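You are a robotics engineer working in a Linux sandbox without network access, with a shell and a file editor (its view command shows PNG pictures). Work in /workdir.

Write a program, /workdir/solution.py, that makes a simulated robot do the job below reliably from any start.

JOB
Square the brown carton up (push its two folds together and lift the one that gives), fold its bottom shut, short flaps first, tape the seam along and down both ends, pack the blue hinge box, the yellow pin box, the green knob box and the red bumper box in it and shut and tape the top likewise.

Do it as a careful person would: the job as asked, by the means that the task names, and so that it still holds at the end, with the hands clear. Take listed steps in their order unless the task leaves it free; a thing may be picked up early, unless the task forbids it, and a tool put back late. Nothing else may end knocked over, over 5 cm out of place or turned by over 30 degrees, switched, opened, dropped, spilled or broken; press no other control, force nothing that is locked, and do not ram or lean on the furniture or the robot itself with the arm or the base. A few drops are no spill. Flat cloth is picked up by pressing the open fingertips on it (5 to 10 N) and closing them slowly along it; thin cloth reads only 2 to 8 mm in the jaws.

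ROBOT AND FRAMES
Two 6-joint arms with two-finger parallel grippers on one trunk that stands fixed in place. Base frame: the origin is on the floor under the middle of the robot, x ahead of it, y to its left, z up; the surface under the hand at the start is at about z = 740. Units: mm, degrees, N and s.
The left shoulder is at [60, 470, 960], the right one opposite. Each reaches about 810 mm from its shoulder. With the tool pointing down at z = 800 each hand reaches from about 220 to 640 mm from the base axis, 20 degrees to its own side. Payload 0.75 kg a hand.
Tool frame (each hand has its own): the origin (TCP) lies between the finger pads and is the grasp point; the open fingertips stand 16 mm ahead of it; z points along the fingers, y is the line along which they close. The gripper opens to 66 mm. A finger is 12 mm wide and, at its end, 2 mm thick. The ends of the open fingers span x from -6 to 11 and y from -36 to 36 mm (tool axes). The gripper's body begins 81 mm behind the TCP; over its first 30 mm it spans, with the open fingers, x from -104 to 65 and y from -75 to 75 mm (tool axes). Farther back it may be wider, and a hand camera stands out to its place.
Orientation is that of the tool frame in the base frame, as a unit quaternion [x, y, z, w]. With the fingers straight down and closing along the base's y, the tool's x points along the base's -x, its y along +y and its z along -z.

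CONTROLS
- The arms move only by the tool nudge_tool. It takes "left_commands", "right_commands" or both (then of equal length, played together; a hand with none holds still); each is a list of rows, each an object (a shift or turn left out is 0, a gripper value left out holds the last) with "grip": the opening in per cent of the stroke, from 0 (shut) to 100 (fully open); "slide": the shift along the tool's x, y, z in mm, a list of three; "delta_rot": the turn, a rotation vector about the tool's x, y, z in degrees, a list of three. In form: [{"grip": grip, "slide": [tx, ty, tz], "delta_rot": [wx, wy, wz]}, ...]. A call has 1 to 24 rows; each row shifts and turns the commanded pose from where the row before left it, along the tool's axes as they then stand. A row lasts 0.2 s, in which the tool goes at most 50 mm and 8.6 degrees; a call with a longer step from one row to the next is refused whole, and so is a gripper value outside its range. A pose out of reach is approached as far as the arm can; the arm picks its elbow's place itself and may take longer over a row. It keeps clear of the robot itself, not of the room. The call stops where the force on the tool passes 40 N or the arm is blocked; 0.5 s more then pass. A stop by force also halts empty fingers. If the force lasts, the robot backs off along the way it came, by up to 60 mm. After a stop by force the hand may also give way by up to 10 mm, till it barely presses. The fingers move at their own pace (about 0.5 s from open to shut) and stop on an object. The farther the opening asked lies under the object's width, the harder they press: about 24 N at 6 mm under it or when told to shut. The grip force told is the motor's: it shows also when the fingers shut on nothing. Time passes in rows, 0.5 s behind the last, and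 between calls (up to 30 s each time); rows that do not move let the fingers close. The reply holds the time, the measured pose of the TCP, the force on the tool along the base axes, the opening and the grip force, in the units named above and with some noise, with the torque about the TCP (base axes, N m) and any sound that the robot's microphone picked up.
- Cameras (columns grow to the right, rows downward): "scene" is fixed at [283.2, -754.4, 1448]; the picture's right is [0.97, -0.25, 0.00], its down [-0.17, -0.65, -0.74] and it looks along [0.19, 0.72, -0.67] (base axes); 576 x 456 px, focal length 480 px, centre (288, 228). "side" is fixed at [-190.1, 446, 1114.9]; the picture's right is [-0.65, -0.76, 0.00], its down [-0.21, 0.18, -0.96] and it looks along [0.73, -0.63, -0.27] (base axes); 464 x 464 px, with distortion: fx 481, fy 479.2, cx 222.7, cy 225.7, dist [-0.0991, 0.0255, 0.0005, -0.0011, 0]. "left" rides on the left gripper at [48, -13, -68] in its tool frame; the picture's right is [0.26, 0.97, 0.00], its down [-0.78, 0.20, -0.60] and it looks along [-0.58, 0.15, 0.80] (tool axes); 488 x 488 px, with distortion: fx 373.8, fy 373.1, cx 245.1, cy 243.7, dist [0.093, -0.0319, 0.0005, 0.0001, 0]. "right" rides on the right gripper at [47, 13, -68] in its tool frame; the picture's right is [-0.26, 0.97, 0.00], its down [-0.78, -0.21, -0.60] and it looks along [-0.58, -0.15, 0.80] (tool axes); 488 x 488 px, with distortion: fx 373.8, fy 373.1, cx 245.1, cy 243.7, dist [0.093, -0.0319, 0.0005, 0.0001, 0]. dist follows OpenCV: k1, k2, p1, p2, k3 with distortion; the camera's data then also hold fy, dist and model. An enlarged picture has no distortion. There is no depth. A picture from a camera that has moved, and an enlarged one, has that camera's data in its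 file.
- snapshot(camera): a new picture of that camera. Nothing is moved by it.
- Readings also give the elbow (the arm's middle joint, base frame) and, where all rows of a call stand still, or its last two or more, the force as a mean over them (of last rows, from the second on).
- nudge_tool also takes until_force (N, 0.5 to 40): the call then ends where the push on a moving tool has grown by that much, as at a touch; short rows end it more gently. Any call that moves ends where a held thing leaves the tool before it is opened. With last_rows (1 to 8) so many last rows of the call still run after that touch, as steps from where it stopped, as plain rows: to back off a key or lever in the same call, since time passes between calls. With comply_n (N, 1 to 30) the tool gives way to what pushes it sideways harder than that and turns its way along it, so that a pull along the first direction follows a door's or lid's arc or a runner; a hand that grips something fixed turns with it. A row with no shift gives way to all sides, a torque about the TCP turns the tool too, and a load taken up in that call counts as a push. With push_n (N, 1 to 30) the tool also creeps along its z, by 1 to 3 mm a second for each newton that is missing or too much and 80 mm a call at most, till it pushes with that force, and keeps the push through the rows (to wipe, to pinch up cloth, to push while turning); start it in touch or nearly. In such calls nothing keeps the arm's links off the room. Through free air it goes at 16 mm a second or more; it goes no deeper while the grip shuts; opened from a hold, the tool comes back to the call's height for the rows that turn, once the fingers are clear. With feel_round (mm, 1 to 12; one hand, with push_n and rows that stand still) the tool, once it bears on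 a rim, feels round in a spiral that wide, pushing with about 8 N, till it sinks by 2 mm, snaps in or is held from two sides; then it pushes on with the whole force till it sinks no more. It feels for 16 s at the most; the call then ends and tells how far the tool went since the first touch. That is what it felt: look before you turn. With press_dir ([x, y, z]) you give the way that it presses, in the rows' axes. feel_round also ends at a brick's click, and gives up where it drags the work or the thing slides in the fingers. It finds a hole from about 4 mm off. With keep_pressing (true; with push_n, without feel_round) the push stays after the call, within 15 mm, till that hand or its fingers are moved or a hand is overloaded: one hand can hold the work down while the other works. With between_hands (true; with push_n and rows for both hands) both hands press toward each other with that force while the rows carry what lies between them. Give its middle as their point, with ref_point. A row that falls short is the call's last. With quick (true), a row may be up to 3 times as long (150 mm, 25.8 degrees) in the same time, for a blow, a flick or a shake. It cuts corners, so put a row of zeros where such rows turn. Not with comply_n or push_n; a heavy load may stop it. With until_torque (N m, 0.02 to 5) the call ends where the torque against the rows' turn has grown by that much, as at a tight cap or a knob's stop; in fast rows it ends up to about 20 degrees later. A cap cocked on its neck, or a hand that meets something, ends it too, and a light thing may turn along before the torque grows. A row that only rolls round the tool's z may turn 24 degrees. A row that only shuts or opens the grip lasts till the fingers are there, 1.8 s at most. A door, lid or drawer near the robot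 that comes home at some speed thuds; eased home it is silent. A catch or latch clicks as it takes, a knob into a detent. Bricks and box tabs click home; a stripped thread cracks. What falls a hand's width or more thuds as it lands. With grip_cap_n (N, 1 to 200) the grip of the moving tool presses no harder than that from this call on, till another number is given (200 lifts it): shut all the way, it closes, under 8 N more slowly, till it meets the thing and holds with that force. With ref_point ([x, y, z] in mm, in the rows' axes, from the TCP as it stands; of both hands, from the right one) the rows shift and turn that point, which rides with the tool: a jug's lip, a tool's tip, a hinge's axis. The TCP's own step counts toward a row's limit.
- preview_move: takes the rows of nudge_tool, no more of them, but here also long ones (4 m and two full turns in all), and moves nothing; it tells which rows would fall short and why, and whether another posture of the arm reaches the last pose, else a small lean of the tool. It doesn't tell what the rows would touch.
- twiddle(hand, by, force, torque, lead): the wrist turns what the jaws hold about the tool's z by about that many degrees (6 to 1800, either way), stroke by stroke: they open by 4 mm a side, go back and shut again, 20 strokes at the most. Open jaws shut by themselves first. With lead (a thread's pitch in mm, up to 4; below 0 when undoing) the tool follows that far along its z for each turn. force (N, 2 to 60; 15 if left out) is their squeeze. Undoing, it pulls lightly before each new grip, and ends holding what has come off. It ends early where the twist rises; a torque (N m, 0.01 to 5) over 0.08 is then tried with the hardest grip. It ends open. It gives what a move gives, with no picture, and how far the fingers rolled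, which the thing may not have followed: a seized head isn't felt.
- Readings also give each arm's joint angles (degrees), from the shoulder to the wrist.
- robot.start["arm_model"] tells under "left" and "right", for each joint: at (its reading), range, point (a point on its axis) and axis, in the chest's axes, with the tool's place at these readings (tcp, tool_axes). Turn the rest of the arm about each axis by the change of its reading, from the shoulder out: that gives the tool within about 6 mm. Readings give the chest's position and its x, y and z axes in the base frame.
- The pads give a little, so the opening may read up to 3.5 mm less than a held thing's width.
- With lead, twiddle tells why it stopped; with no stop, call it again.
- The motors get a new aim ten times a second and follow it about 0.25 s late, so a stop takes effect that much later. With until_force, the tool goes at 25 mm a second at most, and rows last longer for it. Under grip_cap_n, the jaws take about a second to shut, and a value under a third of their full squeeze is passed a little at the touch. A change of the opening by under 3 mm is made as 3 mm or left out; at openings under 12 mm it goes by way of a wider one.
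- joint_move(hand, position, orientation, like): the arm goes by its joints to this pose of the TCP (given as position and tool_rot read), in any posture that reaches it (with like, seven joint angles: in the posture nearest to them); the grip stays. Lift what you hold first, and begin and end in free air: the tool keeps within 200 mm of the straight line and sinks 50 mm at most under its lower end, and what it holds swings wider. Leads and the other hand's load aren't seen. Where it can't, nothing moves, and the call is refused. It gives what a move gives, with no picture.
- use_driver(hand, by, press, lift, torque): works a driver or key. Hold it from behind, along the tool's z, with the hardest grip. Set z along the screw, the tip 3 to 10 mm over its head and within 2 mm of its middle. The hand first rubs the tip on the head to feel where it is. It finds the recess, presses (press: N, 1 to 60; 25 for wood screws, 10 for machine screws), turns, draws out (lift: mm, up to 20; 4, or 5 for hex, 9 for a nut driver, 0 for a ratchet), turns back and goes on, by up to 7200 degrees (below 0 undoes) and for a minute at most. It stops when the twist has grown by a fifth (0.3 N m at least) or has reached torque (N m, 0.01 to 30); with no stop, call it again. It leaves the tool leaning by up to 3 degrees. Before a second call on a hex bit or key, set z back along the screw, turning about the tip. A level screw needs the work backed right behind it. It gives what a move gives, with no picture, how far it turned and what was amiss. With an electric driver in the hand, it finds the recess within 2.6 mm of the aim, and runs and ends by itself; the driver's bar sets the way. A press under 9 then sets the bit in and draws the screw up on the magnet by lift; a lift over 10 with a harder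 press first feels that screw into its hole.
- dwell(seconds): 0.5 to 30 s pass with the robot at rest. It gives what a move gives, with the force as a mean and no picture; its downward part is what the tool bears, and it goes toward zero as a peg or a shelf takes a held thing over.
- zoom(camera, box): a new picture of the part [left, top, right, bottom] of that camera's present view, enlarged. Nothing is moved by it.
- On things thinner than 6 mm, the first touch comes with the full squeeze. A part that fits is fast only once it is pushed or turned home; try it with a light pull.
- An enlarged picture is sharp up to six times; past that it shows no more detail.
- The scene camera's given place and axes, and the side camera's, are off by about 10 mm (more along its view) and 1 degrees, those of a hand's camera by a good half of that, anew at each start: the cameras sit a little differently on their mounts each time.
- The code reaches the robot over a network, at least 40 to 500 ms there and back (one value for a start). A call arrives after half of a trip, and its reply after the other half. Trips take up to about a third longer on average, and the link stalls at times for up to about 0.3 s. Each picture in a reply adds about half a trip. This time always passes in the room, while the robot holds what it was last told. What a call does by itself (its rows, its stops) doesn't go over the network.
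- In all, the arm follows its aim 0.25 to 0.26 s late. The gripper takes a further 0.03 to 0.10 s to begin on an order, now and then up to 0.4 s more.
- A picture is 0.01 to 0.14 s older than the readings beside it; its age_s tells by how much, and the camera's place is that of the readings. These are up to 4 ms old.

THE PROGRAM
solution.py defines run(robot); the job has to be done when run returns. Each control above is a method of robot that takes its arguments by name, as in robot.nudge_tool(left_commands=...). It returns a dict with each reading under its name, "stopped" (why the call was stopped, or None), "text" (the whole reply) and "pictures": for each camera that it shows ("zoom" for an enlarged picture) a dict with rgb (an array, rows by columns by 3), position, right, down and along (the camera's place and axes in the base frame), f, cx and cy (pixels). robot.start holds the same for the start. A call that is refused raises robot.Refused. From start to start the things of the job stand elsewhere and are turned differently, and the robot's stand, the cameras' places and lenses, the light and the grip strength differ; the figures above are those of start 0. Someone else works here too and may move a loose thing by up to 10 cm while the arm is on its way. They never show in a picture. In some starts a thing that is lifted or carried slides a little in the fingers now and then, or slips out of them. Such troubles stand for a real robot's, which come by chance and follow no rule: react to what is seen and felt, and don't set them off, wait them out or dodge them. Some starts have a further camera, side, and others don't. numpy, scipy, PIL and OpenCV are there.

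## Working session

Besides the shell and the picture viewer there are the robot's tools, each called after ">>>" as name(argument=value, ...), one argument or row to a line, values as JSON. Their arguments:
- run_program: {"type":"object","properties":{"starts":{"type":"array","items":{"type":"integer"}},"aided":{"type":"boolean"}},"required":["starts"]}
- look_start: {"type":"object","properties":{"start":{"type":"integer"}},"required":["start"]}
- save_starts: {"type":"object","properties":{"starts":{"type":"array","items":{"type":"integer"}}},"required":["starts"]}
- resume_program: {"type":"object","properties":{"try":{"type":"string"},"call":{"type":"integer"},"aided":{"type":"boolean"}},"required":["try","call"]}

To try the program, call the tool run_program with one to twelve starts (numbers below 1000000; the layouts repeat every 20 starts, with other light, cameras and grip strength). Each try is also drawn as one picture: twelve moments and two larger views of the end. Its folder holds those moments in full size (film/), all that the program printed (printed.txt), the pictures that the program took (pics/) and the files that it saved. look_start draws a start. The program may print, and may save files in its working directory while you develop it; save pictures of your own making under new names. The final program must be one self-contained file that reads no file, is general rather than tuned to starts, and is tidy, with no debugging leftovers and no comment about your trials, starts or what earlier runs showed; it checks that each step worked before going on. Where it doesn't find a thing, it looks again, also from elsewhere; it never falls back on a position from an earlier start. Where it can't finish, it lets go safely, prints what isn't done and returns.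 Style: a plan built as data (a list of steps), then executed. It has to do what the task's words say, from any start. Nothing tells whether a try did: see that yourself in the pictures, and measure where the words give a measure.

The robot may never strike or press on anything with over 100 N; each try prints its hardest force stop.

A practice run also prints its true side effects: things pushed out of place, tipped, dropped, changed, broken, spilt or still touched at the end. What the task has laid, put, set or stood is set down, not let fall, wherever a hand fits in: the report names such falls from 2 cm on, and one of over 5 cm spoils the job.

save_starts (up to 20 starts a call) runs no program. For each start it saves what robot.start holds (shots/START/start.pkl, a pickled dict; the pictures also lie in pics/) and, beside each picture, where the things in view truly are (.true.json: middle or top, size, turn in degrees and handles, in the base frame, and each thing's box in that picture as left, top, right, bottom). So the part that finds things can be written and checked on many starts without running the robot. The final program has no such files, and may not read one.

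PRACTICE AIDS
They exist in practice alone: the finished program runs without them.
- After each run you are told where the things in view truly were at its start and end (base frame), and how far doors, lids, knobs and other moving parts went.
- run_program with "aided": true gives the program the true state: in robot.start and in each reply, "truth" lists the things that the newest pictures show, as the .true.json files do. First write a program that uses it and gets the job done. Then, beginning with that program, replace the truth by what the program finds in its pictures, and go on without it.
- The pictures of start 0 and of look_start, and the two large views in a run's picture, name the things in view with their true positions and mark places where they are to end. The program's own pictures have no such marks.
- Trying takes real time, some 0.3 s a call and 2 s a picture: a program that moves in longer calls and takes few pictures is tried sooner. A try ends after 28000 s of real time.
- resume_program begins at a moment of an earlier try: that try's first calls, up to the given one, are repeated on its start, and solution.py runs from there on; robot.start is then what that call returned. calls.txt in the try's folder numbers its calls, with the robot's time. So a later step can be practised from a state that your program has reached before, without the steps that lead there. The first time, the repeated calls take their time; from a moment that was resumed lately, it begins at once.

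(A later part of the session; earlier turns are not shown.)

```bash
cd /workdir && cat src/30_things.py src/35_fit.py
```

```text
# ---------------------------------------------------------------- the things of the job

TABLE = 740.0
BOARD = TABLE + 9   # the top of the board that the boxes wait on
CORNERS = np.array(list(product((-1, 1), repeat=3)))
EDGES = [(i, j) for j in range(8) for i in range(j) if np.abs(CORNERS[i] - CORNERS[j]).sum() == 2]


def cuboid(low, high):
    """A solid as (its middle, its half sizes), from two corners."""
    return Pose((vec(*low) + high) / 2), (vec(*high) - low) / 2


def corners(solids):
    return np.vstack([pose(half * CORNERS) for pose, half in solids])


def edges(solids):
    return corners(solids).reshape(-1, 8, 3)[:, EDGES].reshape(-1, 2, 3)


def ring(centre, radius, count):
    """The sides of a polygon that stands for a level circle."""
    points = np.array([centre + rz(a) @ X * radius * (1 + 3.3 / count ** 2) for a in np.linspace(0, 360, count + 1)])
    return np.stack([points[:-1], points[1:]], 1)


class Thing:
    """Something that is made of cuboids."""
    name = tint = None
    turns = range(0, 360, 8)   # in which it is sought when it is lost
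    plain, sure = 0.15, 0.21   # how well it must fit a picture to count as seen, and to end a search at once
    leeway = 5.0               # how far the opening of the fingers that hold it may be off its breadth
    fallen = False             # it has slipped out of the fingers, so it may lie on any side

    def __init__(self, pose, *parts):
        self.pose, self.parts = pose, parts

    def solids(self):
        """The room that it takes."""
        return [(self.pose @ middle, half) for middle, half in self.parts]

    def body(self):
        """The cuboids that show in a picture."""
        return self.solids()

    def lines(self):
        return edges(self.body())

    def spots(self):
        """Points at which it shows its tint."""
        grid = list(product((-0.6, 0, 0.6), (-0.6, 0, 0.6), [1]))
        return np.vstack([pose(half * grid) for pose, half in self.body()])

    def spread(self):
        """By about how much a fit may change it, in the terms of `moved`."""
        return vec(10, 10, 2.5, 0.4, 0.4, 5)

    def hinges(self):
        return []

    def sides(self):
        """The ways in which it may lie, the likeliest first."""
        return [self]

    def rest(self):
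        """Take out what a fit has added, but the thing cannot have."""

    def moved(self, change):
        """A copy, shifted and turned about its origin by so much along the base's axes."""
        thing = copy(self)
        thing.pose = Pose(self.pose.p + change[:3], turn(change[3:6]) @ self.pose.R)
        return thing


class Carton(Thing):
    """The carton's walls and flaps.

    Its frame lies in the middle of the walls: z toward the end that is worked on,
    x toward the left (short) wall, y toward the near (long) wall.
    """
    SIDES = LEFT, NEAR, RIGHT, FAR = range(4)
    SHORT = [LEFT, RIGHT]
    HALF_LENGTH, HALF_WIDTH, CARD = 120.0, 85.0, 3.5   # the first two to the walls' inner faces
    LONG_CREASE, SHORT_CREASE, FLAP = 50.6, 47.0, 85.5
    END = HALF_LENGTH + CARD            # outer face of a short wall
    FLANK = HALF_WIDTH + CARD           # outer face of a long wall
    LID = LONG_CREASE + CARD / 2        # outer face of a shut end
    FLOOR = -SHORT_CREASE + CARD / 2    # inner face of the shut lower end
    RIM = LONG_CREASE + FLAP            # edge of an unfolded long flap
    FLAT = 88.0                         # the skew of the flat carton
    name, tint, turns, plain = "carton", "brown", range(-48, 49, 6), 0.125
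    taped = False                       # its upper end

    def __init__(self, pose, skew=0.0, upper=(0, 0, 0, 0), lower=0.0):
        super().__init__(pose)
        self.skew = skew
        self.upper, self.lower = vec(*upper), lower   # how far the flaps are folded in; 90 where they are held flat

    def solids(self):
        short = (self.HALF_LENGTH * X, rz(-self.skew) @ X, self.HALF_WIDTH, self.SHORT_CREASE)
        long = (self.HALF_WIDTH * rz(-self.skew) @ Y, Y, self.HALF_LENGTH, self.LONG_CREASE)
        solids = []
        for (middle, out, half, crease), sign, upper in zip((short, long) * 2, (1, 1, -1, -1), self.upper):
            wall = self.pose @ Pose(sign * (middle + out * self.CARD / 2), axes(Z, y=sign * out))
            solids.append((wall, vec(half, self.CARD / 2, crease)))
            for end, angle in ((wall, upper), (wall @ Pose(R=ry(180)), self.lower)):
                solids.append((end @ Pose(crease * Z, rx(angle)) @ Pose(self.FLAP / 2 * Z),
                               vec(half - 3, self.CARD / 2, self.FLAP / 2)))
        return solids

    def body(self):
        strip, half = cuboid((-self.HALF_LENGTH, -24, self.LID), (self.HALF_LENGTH, 24, self.LID + 2))
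        return self.solids() + [(self.pose @ strip, half)] * self.taped

    def spots(self):
        return np.array([pose(vec(0.6 * half[0], 0, -0.4 * half[2])) for pose, half in self.solids()])

    @property
    def lying(self):
        return self.pose.R[2, 1] < -0.7

    def rest(self):
        self.skew = self.FLAT if self.skew > 84 else self.skew
        height = self.CARD + self.HALF_WIDTH * cos(self.skew) if self.lying else self.LID if self.lower else self.RIM
        self.pose = placed(*self.pose.p[:2], TABLE + height, self.pose.yaw, -90 * self.lying)

    def spring_back(self):
        """The hands have let go of the upper flaps."""
        if not self.taped:
            self.upper = np.minimum(self.upper, np.where(np.isin(self.SIDES, self.SHORT), 80, 0.6 * self.upper))

    def hinges(self):
        """Those that are free to spring, by their places in a change; folded flaps keep it square."""
        if not self.upper.any():
            return [] if self.lower else [6]
        return [7 + side for side in self.SIDES if self.upper[side] % 90]

    def bent(self, hinge):
        now = np.r_[self.skew, self.upper][hinge - 6]
        angles = range(-30, 90, 2) if hinge == 6 else np.clip(now + np.arange(-30, 31, 3), 2, 88)
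        return [self.moved((angle - now) * (np.arange(11) == hinge)) for angle in angles]

    def spread(self):
        return np.r_[super().spread(), 0.6 if self.skew > 80 else 2, 4, 4, 4, 4]

    def moved(self, change):
        """The change may go on with that of the skew and those of the upper flaps."""
        carton = super().moved(change)
        if len(change) > 6:
            carton.skew = self.skew + change[6]
            carton.upper = np.where(self.upper % 90, np.clip(self.upper + change[7:], 1, 89), self.upper)
            if self.lying:   # the wall that it lies on stays where it is
                carton.pose = carton.pose @ Pose(self.HALF_WIDTH * (rz(-self.skew) - rz(-carton.skew)) @ Y)
        return carton


class Gun(Thing):
    """The tape gun; in its frame x runs along the handle to the head and z is up as it lies."""
    HEIGHT = 29.0
    ROLLER, ROLLER_RADIUS = vec(141.5, -48.5, 0), 12.0
    HUB = vec(37.5, 12, 22)   # the middle of the roll's upper face
    name, tint, breadth = "tape gun", "red", 22.0
    WEIGHT, BALANCE = 3.5, vec(30, 0, 0)
    BALLS = np.array([(36, 13.5, 0, 62), (143.5, -46.5, 0, 30), (95, -25, 0, 40),
                      (-100, -15, 0, 25), (-140, -15, 0, 25)])
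    GRASP = Pose((-42, -15, 0), axes(vec(1, 0, -1), x=Z))   # the tool's pose on the handle
    NOSE, BUTT = vec(153, 0, -HEIGHT), vec(-110, -15, -3)   # what it is tilted up on, and hung from

    def __init__(self, pose):
        super().__init__(pose, cuboid((-153, -27, -29), (-18, -2, 15)), cuboid((-18, -63, -29), (155, 68, 29)))

    def rest(self):
        self.pose = placed(*self.pose.p[:2], TABLE + self.HEIGHT, self.pose.yaw)

    def covers(self, point):
        return any((np.abs(pose.inv()(point)) < half + 10)[:2].all() for pose, half in self.solids())

    def body(self):
        middle, half = cuboid((-151, -25.5, -14), (-22.5, -4.5, 13))
        return [(self.pose @ middle, half)]

    def lines(self):
        head = [ring(self.HUB, 37, 12), ring(self.HUB, 53.7, 16), ring(self.ROLLER + 23 * Z, 12, 6)]
        return np.vstack([super().lines(), self.pose(np.vstack(head))])

    def spots(self):
        return self.pose([*ring(self.HUB, 24, 4)[:, 0], *[(x, -15, 5) for x in (-135, -100, -70, -40)]])


class LooseGun(Thing):
    """The tape gun in any attitude, as it may lie after a fall."""
    name, tint, breadth, leeway, plain = Gun.name, Gun.tint, 27.0, 9.0, 0.1
    HANDLE = cuboid((-151, -25.5, -18.5), (-22.5, -4.5, 12.5))
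    PLATE = np.c_[[(-36, -39), (102, -50), (145, -58), (151, -49), (72, 17), (-36, 17)], np.full(6, -28)]
    LINES = np.vstack([edges([HANDLE]), np.stack([PLATE, np.roll(PLATE, 1, 0)], 1),
                       *[ring(Gun.HUB - z * Z, *size) for z in (1, 48) for size in ((37, 10), (53.7, 14))],
                       ring(Gun.ROLLER + 23 * Z, 12, 4), [[(90, 26, 21), (122, -36, 21)]]])
    BODY = [HANDLE, cuboid((-34, -38, -29), (72, 15, -27.5)), cuboid((72, -46, -29), (108, -15, -27.5)),
            *[(Pose(Gun.HUB - 24.5 * Z, rz(angle)), vec(49, 20, 22.5)) for angle in (0, 45, 90, 135)]]
    RED = np.array(list(product((-146, -116, -86, -56), (-22, -8), (-13, 7))))      # points in the handle,
    BESIDE = np.array(list(product((-146, -116, -86), (-35, 5), (-27, 21))))        # beside it
    TAPE = np.vstack([*[ring(Gun.HUB - z * Z, 47, 8)[:, 0] for z in (6, 42)],       # and in the tape
                      *[np.linspace((97, 10, z), (138, -50, z), 4) for z in (12, -16)]])
    fallen = True   # till its attitude is known

    def __init__(self, pose):
        super().__init__(pose, *Gun(pose).parts)

    def body(self):
        return [(self.pose @ middle, half) for middle, half in self.BODY]

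    def lines(self):
        return self.pose(self.LINES)

    def spots(self):
        return self.pose([(x, -15, -3) for x in range(-140, -39, 20)])

    def spread(self):
        return vec(6, 6, 6, 3, 3, 3) if self.fallen else super().spread()


class Handle(Thing):
    """What the hand's camera sees of the gun that it holds; the frame has the gun's axes and lies at the grasp."""
    tint = "red"
    SIDES = [[(-99.6, -25.6, 6.5), (-27.3, -25.6, 6.5)], [(-27.3, -4.3, 8.5), (-99.6, -4.3, 8.5)]]
    END = [[(-24.1, -24.7, 8.1), (-20.9, -20.9, 9.9)], [(-21.3, -19, 9.9), (-21.3, -10.7, 9.9)],
           [(-21.2, -8.9, 10.3), (-24.3, -5.4, 9.6)]]   # short but telling, so it counts three times
    OUTLINE = np.vstack([ring(Gun.HUB, 37.5, 48)[20:31], ring(Gun.HUB - 2 * Z, 37.5, 48)[20:31],
                         ring(Gun.HUB - 1.9 * Z, 53.35, 48)[20:32],
                         ring(Gun.HUB - 49.3 * Z, 53.35, 48)[[21, 22, 23, 29, 30, 31]],
                         SIDES, END, END, END]) - Gun.GRASP.p

    def lines(self):
        return self.pose(self.OUTLINE)

    def spots(self):
        return self.pose([(x, 0, 10) for x in (-20, -10, 0, 10)])

    def spread(self):
        return vec(4, 1, 3, 2, 2, 2)


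class Box(Thing):
    """One of the boxes to pack; its frame lies in the middle of its underside, x along its length."""
    turns, plain, sure = range(0, 180, 10), 0.11, 0.15

    def __init__(self, name, size, seat):
        self.name, self.size, self.tint = name, vec(*size), name.split()[0]
        self.breadth = size[1]
        self.seat = seat   # its place on the carton's floor
        super().__init__(Pose(BOARD * Z), (Pose(size[2] / 2 * Z), self.size / 2))

    def spread(self):
        return vec(8, 8, 4, 0.4, 0.4, 6)

    def rest(self):
        self.pose = placed(*self.pose.p[:2], np.clip(self.pose.p[2], TABLE, BOARD), self.pose.yaw)

    def sides(self):
        tumbled = Box(self.name, self.size[[0, 2, 1]], self.seat)
        tumbled.pose = self.pose
        return [self, tumbled] if self.fallen else [self]


BOXES = [("blue hinge box", (95, 50, 40), (30, -36)),
         ("yellow pin box", (70, 45, 30), (-62, 34)),
         ("green knob box", (80, 45, 40), (28, 35)),
         ("red bumper box", (70, 45, 25), (-62, -33))]

FURNITURE = {"table": Thing(Pose(), cuboid((255, -900, 0), (1100, 400, TABLE))),
             "stand": Thing(Pose(), cuboid((-400, -330, 0), (185, 330, 840)))}


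# ---------------------------------------------------------------- fitting shapes to pictures

# Colours, as the logarithms of red to green and of green to blue.
TINTS = {"brown": (0.24, 0.42), "grey": (0.02, 0.0), "red": (0.68, 0.14), "yellow": (0.24, 1.1),
         "green": (-0.25, 0.27), "blue": (-0.25, -0.18)}


def behind(eye, points, solids):
    """Which of the points a cuboid hides from the eye."""
    hidden = np.zeros(len(points), bool)
    for pose, half in solids:
        start, ways = pose.inv()(eye), (points - eye) @ pose.R + 1e-9
        a, b = (-half - start) / ways, (half - start) / ways
        enter, leave = np.minimum(a, b).max(1), np.maximum(a, b).min(1)
        hidden |= (enter < leave) & (leave > 0) & (enter < 1 - 1.5 / np.linalg.norm(ways, axis=1))
    return hidden


def behind_balls(eye, points, centres, radii):
    ways, length = unit(points - eye), np.linalg.norm(points - eye, axis=1, keepdims=True)
    along = np.clip(ways @ (centres - eye).T, 0, length)
    return (np.linalg.norm(eye + along[..., None] * ways[:, None] - centres, axis=-1) < radii).any(1)


def strength(step):
    """From 0 to 1, how plainly a step of the three colour channels shows an edge."""
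    size = np.linalg.norm(step, axis=-1)
    return size / (size + 0.07)


def on_lines(lines, shares):
    return lines[:, :1] + shares[..., None] * (lines[:, 1:] - lines[:, :1])


def normals_of(pixels):
    return unit(pixels[..., -1, :] - pixels[..., 0, :] + 1e-9)[..., ::-1] * (1, -1)


class Picture:
    """A view made ready for fitting things to it."""
    BEARINGS = 12   # of the edges that the coarse search tells apart

    def __init__(self, view):
        self.view, self.eye = view, view.pose.p
        red, green, blue = cv2.split(np.log(cv2.GaussianBlur(view.rgb.astype(np.float32), (0, 0), 0.8) + 14))
        self.colours = np.dstack([(red + green + blue) / 3, 2 * (red - green), green - blue])
        self.tints = np.argmin([np.hypot(red - green - a, green - blue - b) for a, b in TINTS.values()], axis=0)

    def shows(self, points, solids=()):
        return (self.view.inside(self.view.pixels(points)) & ~behind(self.eye, points, solids)
                & ~behind_balls(self.eye, points, *self.view.robot))

    def read(self, image, points):
        """An image's values where the points show, or 0 outside the picture."""
        pixels = self.view.pixels(points)
        inside = self.view.inside(pixels)
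        columns, rows = np.moveaxis((pixels * inside[..., None]).round().astype(int), -1, 0)
        return inside * image[rows, columns]

    def painted(self, points, tint):
        """Whether the picture has this tint where the points show."""
        return self.read(self.tints == list(TINTS).index(tint), points)

    @cached_property
    def glow(self):
        """From 0 to 1, how plainly each pixel is red, and how plainly it is red or has the tape's colour."""
        warmth = self.colours[..., 1] / 2
        red = np.clip((warmth - self.colours[..., 2] - 0.08) / 0.15, 0, 1)
        either = np.maximum(red, np.clip((warmth - np.median(warmth) - 0.05) / 0.12, 0, 1))
        return [cv2.GaussianBlur(image, (0, 0), 2) for image in (red, either)]

    def redness(self, points):
        return sample(self.colours[..., 1], self.view.pixels(points))

    def pieces(self, thing, length=26):
        """A thing's lines, cut into pieces of so many pixels: the number of each one's line, and shares along it."""
        lines = thing.lines()
        ends = self.view.pixels(lines)
        counts = np.clip(np.round(np.linalg.norm(ends[:, 1] - ends[:, 0], axis=-1) / length + 0.2), 0, 20).astype(int)
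        line = np.repeat(np.arange(len(lines)), counts)
        before = np.arange(len(line)) - np.searchsorted(line, line)
        return line, (before[:, None] + np.linspace(0.06, 0.94, 8)) / counts[line, None]

    def shown_pieces(self, thing):
        line, shares = self.pieces(thing)
        shown = self.shows(on_lines(thing.lines()[line], shares[:, [0, 3, 7]]).reshape(-1, 3), thing.body())
        return line[shown.reshape(-1, 3).all(1)], shares[shown.reshape(-1, 3).all(1)]

    def profiles(self, pixels, reach):
        """For each piece, how much an edge stands out at each half pixel to its side."""
        offsets, normals = np.arange(-reach - 8, reach + 8.1, 0.5), normals_of(pixels)[:, None, None]
        sides = [cv2.remap(self.colours, np.float32(pixels[:, None] + (offsets[:, None, None] + side) * normals
                                                    ).reshape(len(pixels), -1, 2),
                           None, cv2.INTER_LINEAR, borderMode=cv2.BORDER_REPLICATE) for side in (1, -1)]
        plain = strength((sides[0] - sides[1]).reshape(len(pixels), len(offsets), -1, 3).mean(2))
        gain = gaussian_filter1d(plain, reach / 4, axis=1) - gaussian_filter1d(plain, 12 + reach, axis=1)
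        return gain * (np.abs(offsets) <= reach)

    def quality(self, thing, reach=3):
        """How well a thing's lines lie on the picture's edges; about 0.2 where it truly is."""
        line, shares = self.shown_pieces(thing)
        if len(line) < 6:
            return 0.0
        gain = self.profiles(self.view.pixels(on_lines(thing.lines()[line], shares)), reach)
        spots = thing.spots()[self.shows(thing.spots())]
        paint = self.painted(spots, thing.tint).sum() / (len(spots) + 0.1)
        return gain[:, gain.shape[1] // 2].sum() / (len(line) + 10) * min(1, paint / 0.35)

    def evidence(self, thing, change, reach):
        """How far each piece of the changed thing moves with a further change, and its profile; None if few show."""
        line, shares = self.shown_pieces(thing.moved(change))
        if len(line) < 6:
            return None
        pixels, *others = [self.view.pixels(on_lines(thing.moved(change + step).lines()[line], shares))
                           for step in [0, *np.diag(thing.spread() / 50)]]
        return 50 * ((others - pixels).mean(2) * normals_of(pixels)).sum(-1), self.profiles(pixels, reach)

    def fit(self, first, reaches=(24, 12, 6, 3), others=()):
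        """The thing, moved a little so that its lines lie best on the edges in this picture and the others."""
        spread = first.spread()
        state, random = np.zeros(len(spread)), np.random.default_rng(0)
        for reach in reaches:
            found = list(filter(None, [picture.evidence(first, state, reach) for picture in (self, *others)]))
            if not found:
                break
            slopes, gain = np.hstack([pair[0] for pair in found]), np.vstack([pair[1] for pair in found])
            mean = np.zeros(len(spread))
            cover = np.linalg.inv(np.eye(len(spread)) + 4 * len(spread) * slopes @ slopes.T / len(gain) / reach ** 2)
            for _ in range(9):
                tries = random.multivariate_normal(mean, cover, 900)
                at = np.clip(np.round(2 * tries @ slopes) + gain.shape[1] // 2, 0, gain.shape[1] - 1).astype(int)
                scores = gain[np.arange(len(gain)), at].sum(1) - 0.12 * ((tries + state / spread) ** 2).sum(1)
                best = tries[np.argsort(-scores)[:60]]
                mean, cover = best.mean(0), 0.2 * cover + np.cov(best.T)
            state = state + mean * spread
        return first.moved(state)

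    @cached_property
    def edge_maps(self):
        """At half size, for each bearing: how much an edge that faces that way stands out near each pixel."""
        small, maps = cv2.resize(self.colours, None, fx=0.5, fy=0.5, interpolation=cv2.INTER_AREA), []
        x, y = np.meshgrid(np.arange(-7, 8), np.arange(-7, 8))
        for bearing in np.arange(self.BEARINGS) * 180 / self.BEARINGS:
            across, along = x * cos(bearing) + y * sin(bearing), y * cos(bearing) - x * sin(bearing)
            kernel = across * np.exp(-across ** 2 / 1.5 - along ** 2 / 25)
            plain = cv2.dilate(strength(cv2.filter2D(small, -1, 1.5 * kernel / np.abs(kernel).sum())), np.ones((3, 3)))
            maps.append(cv2.GaussianBlur(plain, (0, 0), 1.2) - cv2.GaussianBlur(plain, (0, 0), 8))
        return np.array(maps)

    def search(self, thing, reach, turns, count=4):
        """The thing at the places on its level, within reach, where it is likeliest to be."""
        steps, found = np.arange(-reach, reach + 1, 6), []
        for angle in turns:
            shifts = np.array(list(product(steps, steps, [0])))
            turned = thing.moved(vec(0, 0, 0, 0, 0, angle))
            paint = self.painted(turned.spots() + shifts[:, None], thing.tint).mean(1)
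            shifts, paint = shifts[paint > 0.3], np.minimum(paint[paint > 0.3], 0.6)
            if not len(shifts):
                continue
            middle = shifts.mean(0)
            there = turned.moved(np.r_[middle, 0, 0, 0])
            line, shares = self.pieces(there, 36)
            points = on_lines(there.lines()[line], shares[:, 3:5])
            points = points[~behind(self.eye, points[:, 0], there.body())]
            normals = normals_of(self.view.pixels(points))
            bearings = np.round(atan2(normals[:, 1], normals[:, 0]) * self.BEARINGS / 180).astype(int) % self.BEARINGS
            pixels = self.view.pixels(points[:, 0] - middle + shifts[:, None])
            inside = self.view.inside(pixels)
            columns, rows = np.moveaxis((pixels / 2 * inside[..., None]).astype(int), -1, 0)
            scores = (self.edge_maps[bearings, rows, columns] * inside).sum(1) / (inside.sum(1) + len(points) / 3 + 1)
            found += [(scores[i] * paint[i], np.r_[shifts[i], 0, 0, angle]) for i in np.argsort(-scores * paint)[:12]]
        kept = []
        for _, six in sorted(found, key=lambda pair: -pair[0]):
            if len(kept) < count and all(norm(six - other) > 16 for other in kept):
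                kept.append(six)
        return [thing.moved(six) for six in kept]

    def locate(self, thing, reach, turns):
        """The thing where it fits the picture best; where it was expected wins a close call."""
        fits = [self.bend(self.fit(thing))] + [self.fit(start) for start in self.search(thing, reach, turns)]
        best = max(fits, key=lambda fit: self.quality(fit) + 0.01 * (fit is fits[0]))
        return self.polish(best if best is fits[0] else self.bend(best))

    def bend(self, thing):
        """Try each of the thing's hinges through its whole range."""
        for hinge in thing.hinges():
            bent = self.fit(max(thing.bent(hinge), key=lambda other: self.quality(other, 6)), (8, 3))
            if self.quality(bent) > self.quality(thing) + 0.012:
                thing = bent
        return thing

    def polish(self, thing):
        """Edges that run close together can hold a fit, so it is also tried from a little to each side."""
        starts = [thing.moved(np.r_[shift, 0, 0, 0]) for shift in (0 * X, 4 * X, -4 * X, 4 * Y, -4 * Y)]
        return max([thing] + [self.fit(start, (5, 3)) for start in starts], key=self.quality)
```

```bash
cd /workdir && cat src/40_see.py; cat tmp/t6.py tmp/t3.py
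```

```text
# ---------------------------------------------------------------- looking

def viewpoints(rig, hand, points, distance, but):
    """Postures from which a hand's camera has a free view of these points, the handiest first."""
    arm, target, postures, costs = rig.arms[hand], points.mean(0), [], []
    for bearing, slope, roll in product(range(0, 360, 30), (50, 65, 80), range(0, 360, 45)):
        along = -rz(bearing) @ ry(-slope) @ X
        camera = Pose(target - distance * along, axes(along, y=-Z) @ rz(roll) @ rx(-9))
        for room, q in arm.ways([camera @ arm.camera.inv()]):
            if room > 8 and abs(q[4]) > 15:
                postures.append(q)
                costs.append(np.abs(q - rig.joints(hand)) @ (2, 1, 1, 0.5, 0.5, 0.4) + 3 * abs(slope - 65))
    found, solids, other = [], rig.solids(but), rig.balls(OTHER[hand])
    for q, cost, room in zip(postures, costs, rig.clearance(hand, postures) if postures else []):
        if room > 35:
            eye = (arm.tool(q) @ arm.camera).p
            found.append((cost + 1000 * (behind_balls(eye, points, *other) | behind(eye, points, solids)).mean(), q))
    return [q for _, q in sorted(found, key=lambda pair: pair[0])]


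def look_at(rig, hand, points, eyes, but=(), distance=280):
    """A picture of these points, taken well away from the `eyes` so far, or None if there is no such place."""
    distance = max(distance, 2.1 * np.linalg.norm(points - points.mean(0), axis=1).max())
    if rig.width(hand) < 60:
        rig.grip(hand, 66)
    for q in viewpoints(rig, hand, points, distance, but):
        eye = (rig.arms[hand].tool(q) @ rig.arms[hand].camera).p
        if all(norm(eye - other) > distance / 3 for other in eyes):
            eyes.append(eye)
            rig.go(hand, q)
            rig.wait()
            return Picture(rig.look(hand))
    return None


def recognise(picture, thing, around=None, to_beat=0.0):
    """Update a thing from a picture; it is sought near where it was, or widely around a spot.

    Returns how well it fits there, or 0 if it is not seen.
    """
    if around is None:
        fits = [picture.locate(side, 114, range(-30, 31, 5)) for side in thing.sides()]
    else:
        shift = np.r_[(around - thing.pose.p)[:2], 0, 0, 0, 0]
        fits = [picture.locate(side.moved(shift), 240, thing.turns) for side in thing.sides()]
    found = max(fits, key=lambda fit: picture.quality(fit) + 0.02 * (fit is fits[0]))
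    quality, (table, half) = picture.quality(found), FURNITURE["table"].solids()[0]
    overhang = (np.abs(corners(found.solids()) - table.p) - half)[:, :2].max(0)
    if quality < max(thing.plain, to_beat) or around is not None and (overhang > (70, 0)).any():
        return 0.0
    vars(thing).update(vars(found))
    thing.rest()
    return quality


def find(job, things, hands=HANDS):
    """Look over the table, part by part and from new sides each round, till all these things are seen."""
    rig, seen = job.rig, dict.fromkeys(things, 0.0)
    parts = [(hand, vec(450, y, TABLE), []) for hand, y in (("left", 130), ("right", -220), ("right", -560))]
    for _ in range(3):
        for hand, spot, eyes in parts:
            doubtful = [thing for thing in things if seen[thing] < thing.sure]
            picture = doubtful and hand in hands and look_at(rig, hand, spot + CORNERS * (160, 160, 0), eyes)
            if picture:
                for thing in doubtful:
                    seen[thing] = recognise(picture, thing, spot, seen[thing]) or seen[thing]
                # The gun's red handle looks much like a box.
                seen.update({box: 0.0 for box in things if isinstance(box, Box) and job.gun.covers(box.pose.p)})
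                if hand == "left":
                    rig.park(hand)
        if all(seen.values()):
            return
    raise Failed(f"the {min(seen, key=seen.get).name} is nowhere to be seen")


def see(job, thing, hand="right"):
    """Look at a thing till a picture bears out what is known of it; returns its pose."""
    eyes = []
    for attempt in range(5):
        expected = corners(thing.solids())
        picture = look_at(job.rig, hand, expected, eyes, but=(thing.name,))
        if picture and recognise(picture, thing):
            if np.linalg.norm(corners(thing.solids()) - expected, axis=-1).max() < 35:
                return thing.pose
        elif attempt == 2:
            find(job, [thing], [h for h in HANDS if h == hand or job.rig.parked(h)])
            eyes = []
    raise Failed(f"the {thing.name} is not to be seen as it should be")


def glance(job, thing, hand):
    """Look at a thing from close by, where the hand is; True if it is still about where it was."""
    picture = Picture(job.rig.look(hand))
    starts = [thing.moved(np.r_[shift, 0, 0, 0]) for shift in [0 * X, *CORNERS * (4, 4, 6)]]
    found = picture.polish(max((picture.fit(start) for start in starts), key=picture.quality))
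    if picture.quality(found) < thing.plain or max(found.pose.gap(thing.pose)) > 14:
        return False
    thing.pose = Pose(found.pose.p, rz(found.pose.yaw - thing.pose.yaw) @ thing.pose.R)
    return True


def take(job, hand, thing, choose, opening, squeeze):
    """Grip a thing from above, with a last look on the way down, since it may have been moved meanwhile.

    `choose()` gives the tool's pose on the thing and the poses that are to follow; its last answer is returned.
    """
    rig = job.rig
    for _ in range(5):
        see(job, thing, hand)
        grasp, onward = choose()
        rig.grip(hand, opening, grip_cap_n=200)
        up = axes((thing.pose @ grasp).R[:, 1], x=Z)[:, 0]   # square to the line along which the fingers close
        rig.travel(hand, thing.pose @ grasp + 90 * up, thing.pose @ grasp, *onward)
        rig.move(hand, thing.pose @ grasp + 45 * up, step=20)
        rig.settle([hand], 1.2)
        rig.wait()
        if glance(job, thing, hand):
            rig.move(hand, thing.pose @ grasp + 30 * up, thing.pose @ grasp, step=10)
            note(job, "at the thing")
            if abs(rig.grip(hand, 0, grip_cap_n=squeeze) - thing.breadth) < thing.leeway:
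                note(job, f"gripped {rig.width(hand):.1f}")
                rig.blocks.pop(thing.name, None)
                return grasp, onward
            note(job, f"not gripped {rig.width(hand):.1f}")
            rig.grip(hand, opening, grip_cap_n=200)
        rig.move(hand, rig.aimed(hand) + 70 * up, step=20)
    raise Failed(f"the {hand} hand does not get hold of the {thing.name}")


def cant(turns):
    """How far a gun with these axes is from lying flat or standing on edge, as it mostly does."""
    return np.abs(turns[..., 2, 1:]).min(-1)


def gun_guesses(pictures, around):
    """Poses near a spot in which the gun best covers what has its colours in all these pictures."""
    def glow(kind, points):
        return np.mean([picture.read(picture.glow[kind], points) for picture in pictures], 0)

    grid = np.mgrid[-300:301:8, -300:301:8, 10:330:8].reshape(3, -1).T + at_level(around, TABLE)
    votes, random = glow(0, grid).astype(float) ** 6 + 1e-12, np.random.default_rng(0)
    butts, turns = random.choice(grid, 6000, p=votes / votes.sum()), Rotation.random(6000, 0).as_matrix()
    for size in np.geomspace(14, 2, 12):
        red, beside, tape = [butts[:, None] + np.einsum("nij,mj->nmi", turns, points - Gun.BUTT)
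                             for points in (LooseGun.RED, LooseGun.BESIDE, LooseGun.TAPE)]
        merit = (glow(0, red) + glow(1, red)).mean(1) / 2 - glow(0, beside).mean(1) + glow(1, tape).mean(1)
        sunk = np.hstack([red, tape])[..., 2].min(1) < TABLE - 8
        best = np.argsort(sunk + 0.3 * cant(turns) - merit)[:1000]
        marks = np.hstack([red[best, 0], tape[best, 0], tape[best, 12], tape[best, -1]])
        best = best[~np.triu(cdist(marks, marks) < 4 * size + 10, 1).any(0)][:40]   # of like ones only the first
        guesses = [LooseGun(Pose(butts[i], turns[i]) @ Pose(-Gun.BUTT)) for i in best[:16]]
        best = np.repeat(best, 60)
        noise = size * random.normal(size=(len(best), 6)) * (0.7, 0.7, 0.7, 2, 0.7, 0.7)
        noise[::60] = 0
        butts = butts[best] + noise[:, :3]
        turns = turns[best] @ Rotation.from_rotvec(noise[:, 3:], degrees=True).as_matrix()
    return guesses


def find_fallen_gun(job):
    """Look from several sides till a close view bears out how the gun lies."""
    def quality(guess):
        return np.mean([picture.quality(guess) for picture in pictures]) - 0.1 * cant(guess.pose.R)

    for spot in (job.gun.pose.p, job.gun_home.p, job.carton.pose.p):
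        points, eyes, pictures, gun = at_level(spot, TABLE + 40) + CORNERS * (170, 170, 0), [], [], None
        for _ in range(6):
            picture = look_at(job.rig, "right", points, eyes, but=(Gun.name,))
            if not picture:
                break
            pictures = [picture, *pictures[:3]]
            if len(pictures) >= 3:
                was, guesses = gun, gun_guesses(pictures, spot) + [gun] * bool(gun)
                gun = max((picture.fit(guess, (20, 12, 6, 3), pictures[1:]) for guess in guesses), key=quality)
                note(job, f"loose {quality(gun):.2f} {picture.quality(gun):.2f} {gun.pose.p} {gun.pose.R[:, 2]}")
                if was and max(gun.pose.gap(was.pose)) < 20 and min(quality(gun), picture.quality(gun)) > gun.plain:
                    gun.fallen = False
                    return gun
                if quality(gun) > gun.plain / 2:
                    points = corners(gun.solids())
    raise Failed("the fallen tape gun is nowhere to be seen")


def table_height(spots):
    """The level at which most of the spots on the table lie."""
    levels = spots[(np.abs(spots - (600, -230, TABLE)) < (330, 550, 12)).all(1), 2]
    if len(levels) < 20:
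        return TABLE
    near = np.abs(levels - levels[:, None]) < 1.5
    return levels[near[near.sum(1).argmax()]].mean()


def standing_board(spots):
    """The room that the instruction board takes, from the spots that were matched above the table."""
    spots = spots[(spots[:, 2] > TABLE + 70) & (np.abs(spots - (700, -230, 900)) < (400, 600, 250)).all(1)]
    if len(spots) < 30:
        return Thing(Pose())
    for _ in range(5):
        middle, (_, _, R) = spots.mean(0), np.linalg.svd(spots - spots.mean(0), full_matrices=False)
        off = np.abs((spots - middle) @ R[2])
        spots = spots[off < max(8, 2 * off.mean())]
    R = axes(R[2], x=-Z)
    low, high = np.percentile((spots - middle) @ R, (0.5, 99.5), axis=0)
    return Thing(Pose(middle, R), cuboid(low - (35, 35, 6), high + (130, 35, 6)))


def fit_hold(job, view):
    """How the gun lies in the fingers, or None if it is not seen there; its springy twist is not kept."""
    tool = Pose(R=Gun.GRASP.R)
    view.pose, view.robot = tool @ job.rig.arms["right"].camera, (np.zeros((0, 3)), np.zeros(0))
    picture, was = Picture(view), Handle(tool @ job.hold @ Pose(Gun.GRASP.p))
    random, best = np.random.default_rng(0), was
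    push = job.rig.push["right"] @ job.rig.pose("right").R
    strained = abs(np.cross(job.hold(Gun.ROLLER), push) @ job.hold.R[:, 2]) > 300

    def merit(handle):   # it seldom pivots far, and twists only under a push across the roller
        roll, pivot, twist = turn_of(was.pose.R.T @ handle.pose.R)
        return picture.quality(handle) - 0.001 * abs(pivot) - 0.03 * (np.hypot(roll, twist) > 3.5 and not strained)

    for width in (0.2, 0.5, 1, 1, 1.4):
        starts = [was.moved(width * random.normal(size=6) * (7, 0, 3, 0, 9, 0) + (0, 0, 0, -roll * twist, 0, twist))
                  for twist in np.linspace(-14, 14, 9) for roll in (0, 0.8)]
        best = max([best] + [picture.fit(start, (24, 10, 4)) for start in starts], key=merit)
        best = picture.fit(best, (6, 3))
        if merit(best) > 0.225:
            break
    if picture.quality(best) < Handle.plain:
        return None
    roll, pivot, twist = turn_of(best.pose.R)
    if np.hypot(roll, twist) < 6:
        job.hold = tool.inv() @ Pose(best.pose.p * (1, 0, 1), ry(pivot)) @ Pose(-Gun.GRASP.p)
    return tool.inv() @ best.pose @ Pose(-Gun.GRASP.p)


def see_roller(job):
    """Look at the gun in the hand; returns where its roller is, from the middle of the carton's shut end."""
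    gun = fit_hold(job, job.rig.look("right"))
    if gun is None:
        raise Failed("the tape gun has slipped")
    return (job.carton.pose.inv() @ job.rig.pose("right") @ gun)(Gun.ROLLER) - Carton.LID * Z
__name__='x'; exec(open('/workdir/tmp/t3.py').read())
def G(p,u,w): return Pose(p,axes(w,x=np.array(u,float)))
L=sorted(glob.glob('/workdir/runs/109_start374/see_*loose.pk'))
def R(a,b): return [f for f in sorted(glob.glob('/workdir/runs/110_start374/see_*.pk')) if a<=int(f.split('see_')[1][:3])<=b and ('loose' in f or 'tape' in f)]
sets=[(L[:10],placed(562,-634.5,773,85.5)),(L[14:22],G((539,-498,791),(86,37,36),(-40,92,0))),
      ([f'/workdir/runs/108_start374/see_{n}_tape.pk' for n in (281,284,287,293,299,305)],G((494,-638,792),(-46,82,34),(-87,-49,0))),
      (sorted(glob.glob('/workdir/runs/106_start374/see_*fallen.pk'))[1:7],G((359,-618,769),(-54,84,4),(5,8,-100))),
      (R(350,366),None),(R(450,484),None),(R(560,584),None),(R(660,678),None)]
rnd=np.random.default_rng(1); ims=[]
for F,T in sets:
    P=[Picture(undump(f)['view']) for f in F]; out=[]
    if T is None:
        g=fit_loose(P,vec(430,-500,0))[0][1]; T=g.pose; print(tell(g)); ims+=[draw(p,g) for p in P[:4]]
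    for k in range(8):
        sel=rnd.choice(len(P),3,replace=False); r=fit_loose([P[i] for i in sel],vec(430,-520,0)); d,a=r[0][1].pose.gap(T)
        out.append(f"{'' if d<12 and a<12 else '!'}{r[0][0]:.2f}/{r[0][2]}")
    print(*out)
show(ims,4,scale=.6)
exec(open('/workdir/dev/off.py').read())
def draw(p,g):
    im=p.view.rgb.copy(); line,sh=p.shown_pieces(g)
    for px in p.view.pixels(on_lines(g.lines()[line],sh)): cv2.line(im,tuple(np.round(px[0]*8).astype(int)),tuple(np.round(px[-1]*8).astype(int)),(0,255,255),1,cv2.LINE_AA,3)
    return im
def tell(g): return f"{ints(g.pose.p)} u{ints(100*g.pose.R[:,0])} w{ints(100*g.pose.R[:,2])}"
def fit_loose(P,around):
    fits=[P[0].fit(g,(20,12,6,3),P[1:]) for g in gun_guesses(P,around)]
    return sorted([(np.mean([p.quality(g) for p in P])-0.1*cant(g.pose.R),g,i) for i,g in enumerate(fits)],key=lambda p:-p[0])
if __name__=='__main__':
    ims=[]; job,_=undump('/workdir/runs/104_start374/11.ck'); JOB[:]=[job]; rig=job.rig
    for files,around in (([f'108_start374/see_{n}_tape.pk' for n in (281,284,287,293,299,305)],vec(413,-577,0)),(sorted(f[14:] for f in glob.glob('/workdir/runs/106_start374/see_*fallen.pk')),vec(413,-577,0))):
        P=[Picture(undump('/workdir/runs/'+f)['view']) for f in files]
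        for sel in ([0,1,2],[1,2,4],[3,4,5]):
            t=time.time(); pics=[P[i] for i in sel]
            r=fit_loose(pics,around); print(sel,' '.join(f'{q:.2f}/{i}' for q,_,i in r[:5]),tell(r[0][1]),f'{time.time()-t:.1f}s')
        ims+=[draw(p,r[0][1]) for p in P[2:6]]
        g=r[0][1]; t=time.time(); grasp,way=homing_way(job,g); print(time.time()-t,rig.arms['right'].room([g.pose@grasp+90*Z,g.pose@grasp,*way]))
        for p in [g.pose@grasp]+way: print('  ',ints(p.p),'z',ints(100*p.R[:,2]),'y',ints(100*p.R[:,1]))
    show(ims,4,scale=.65)
```

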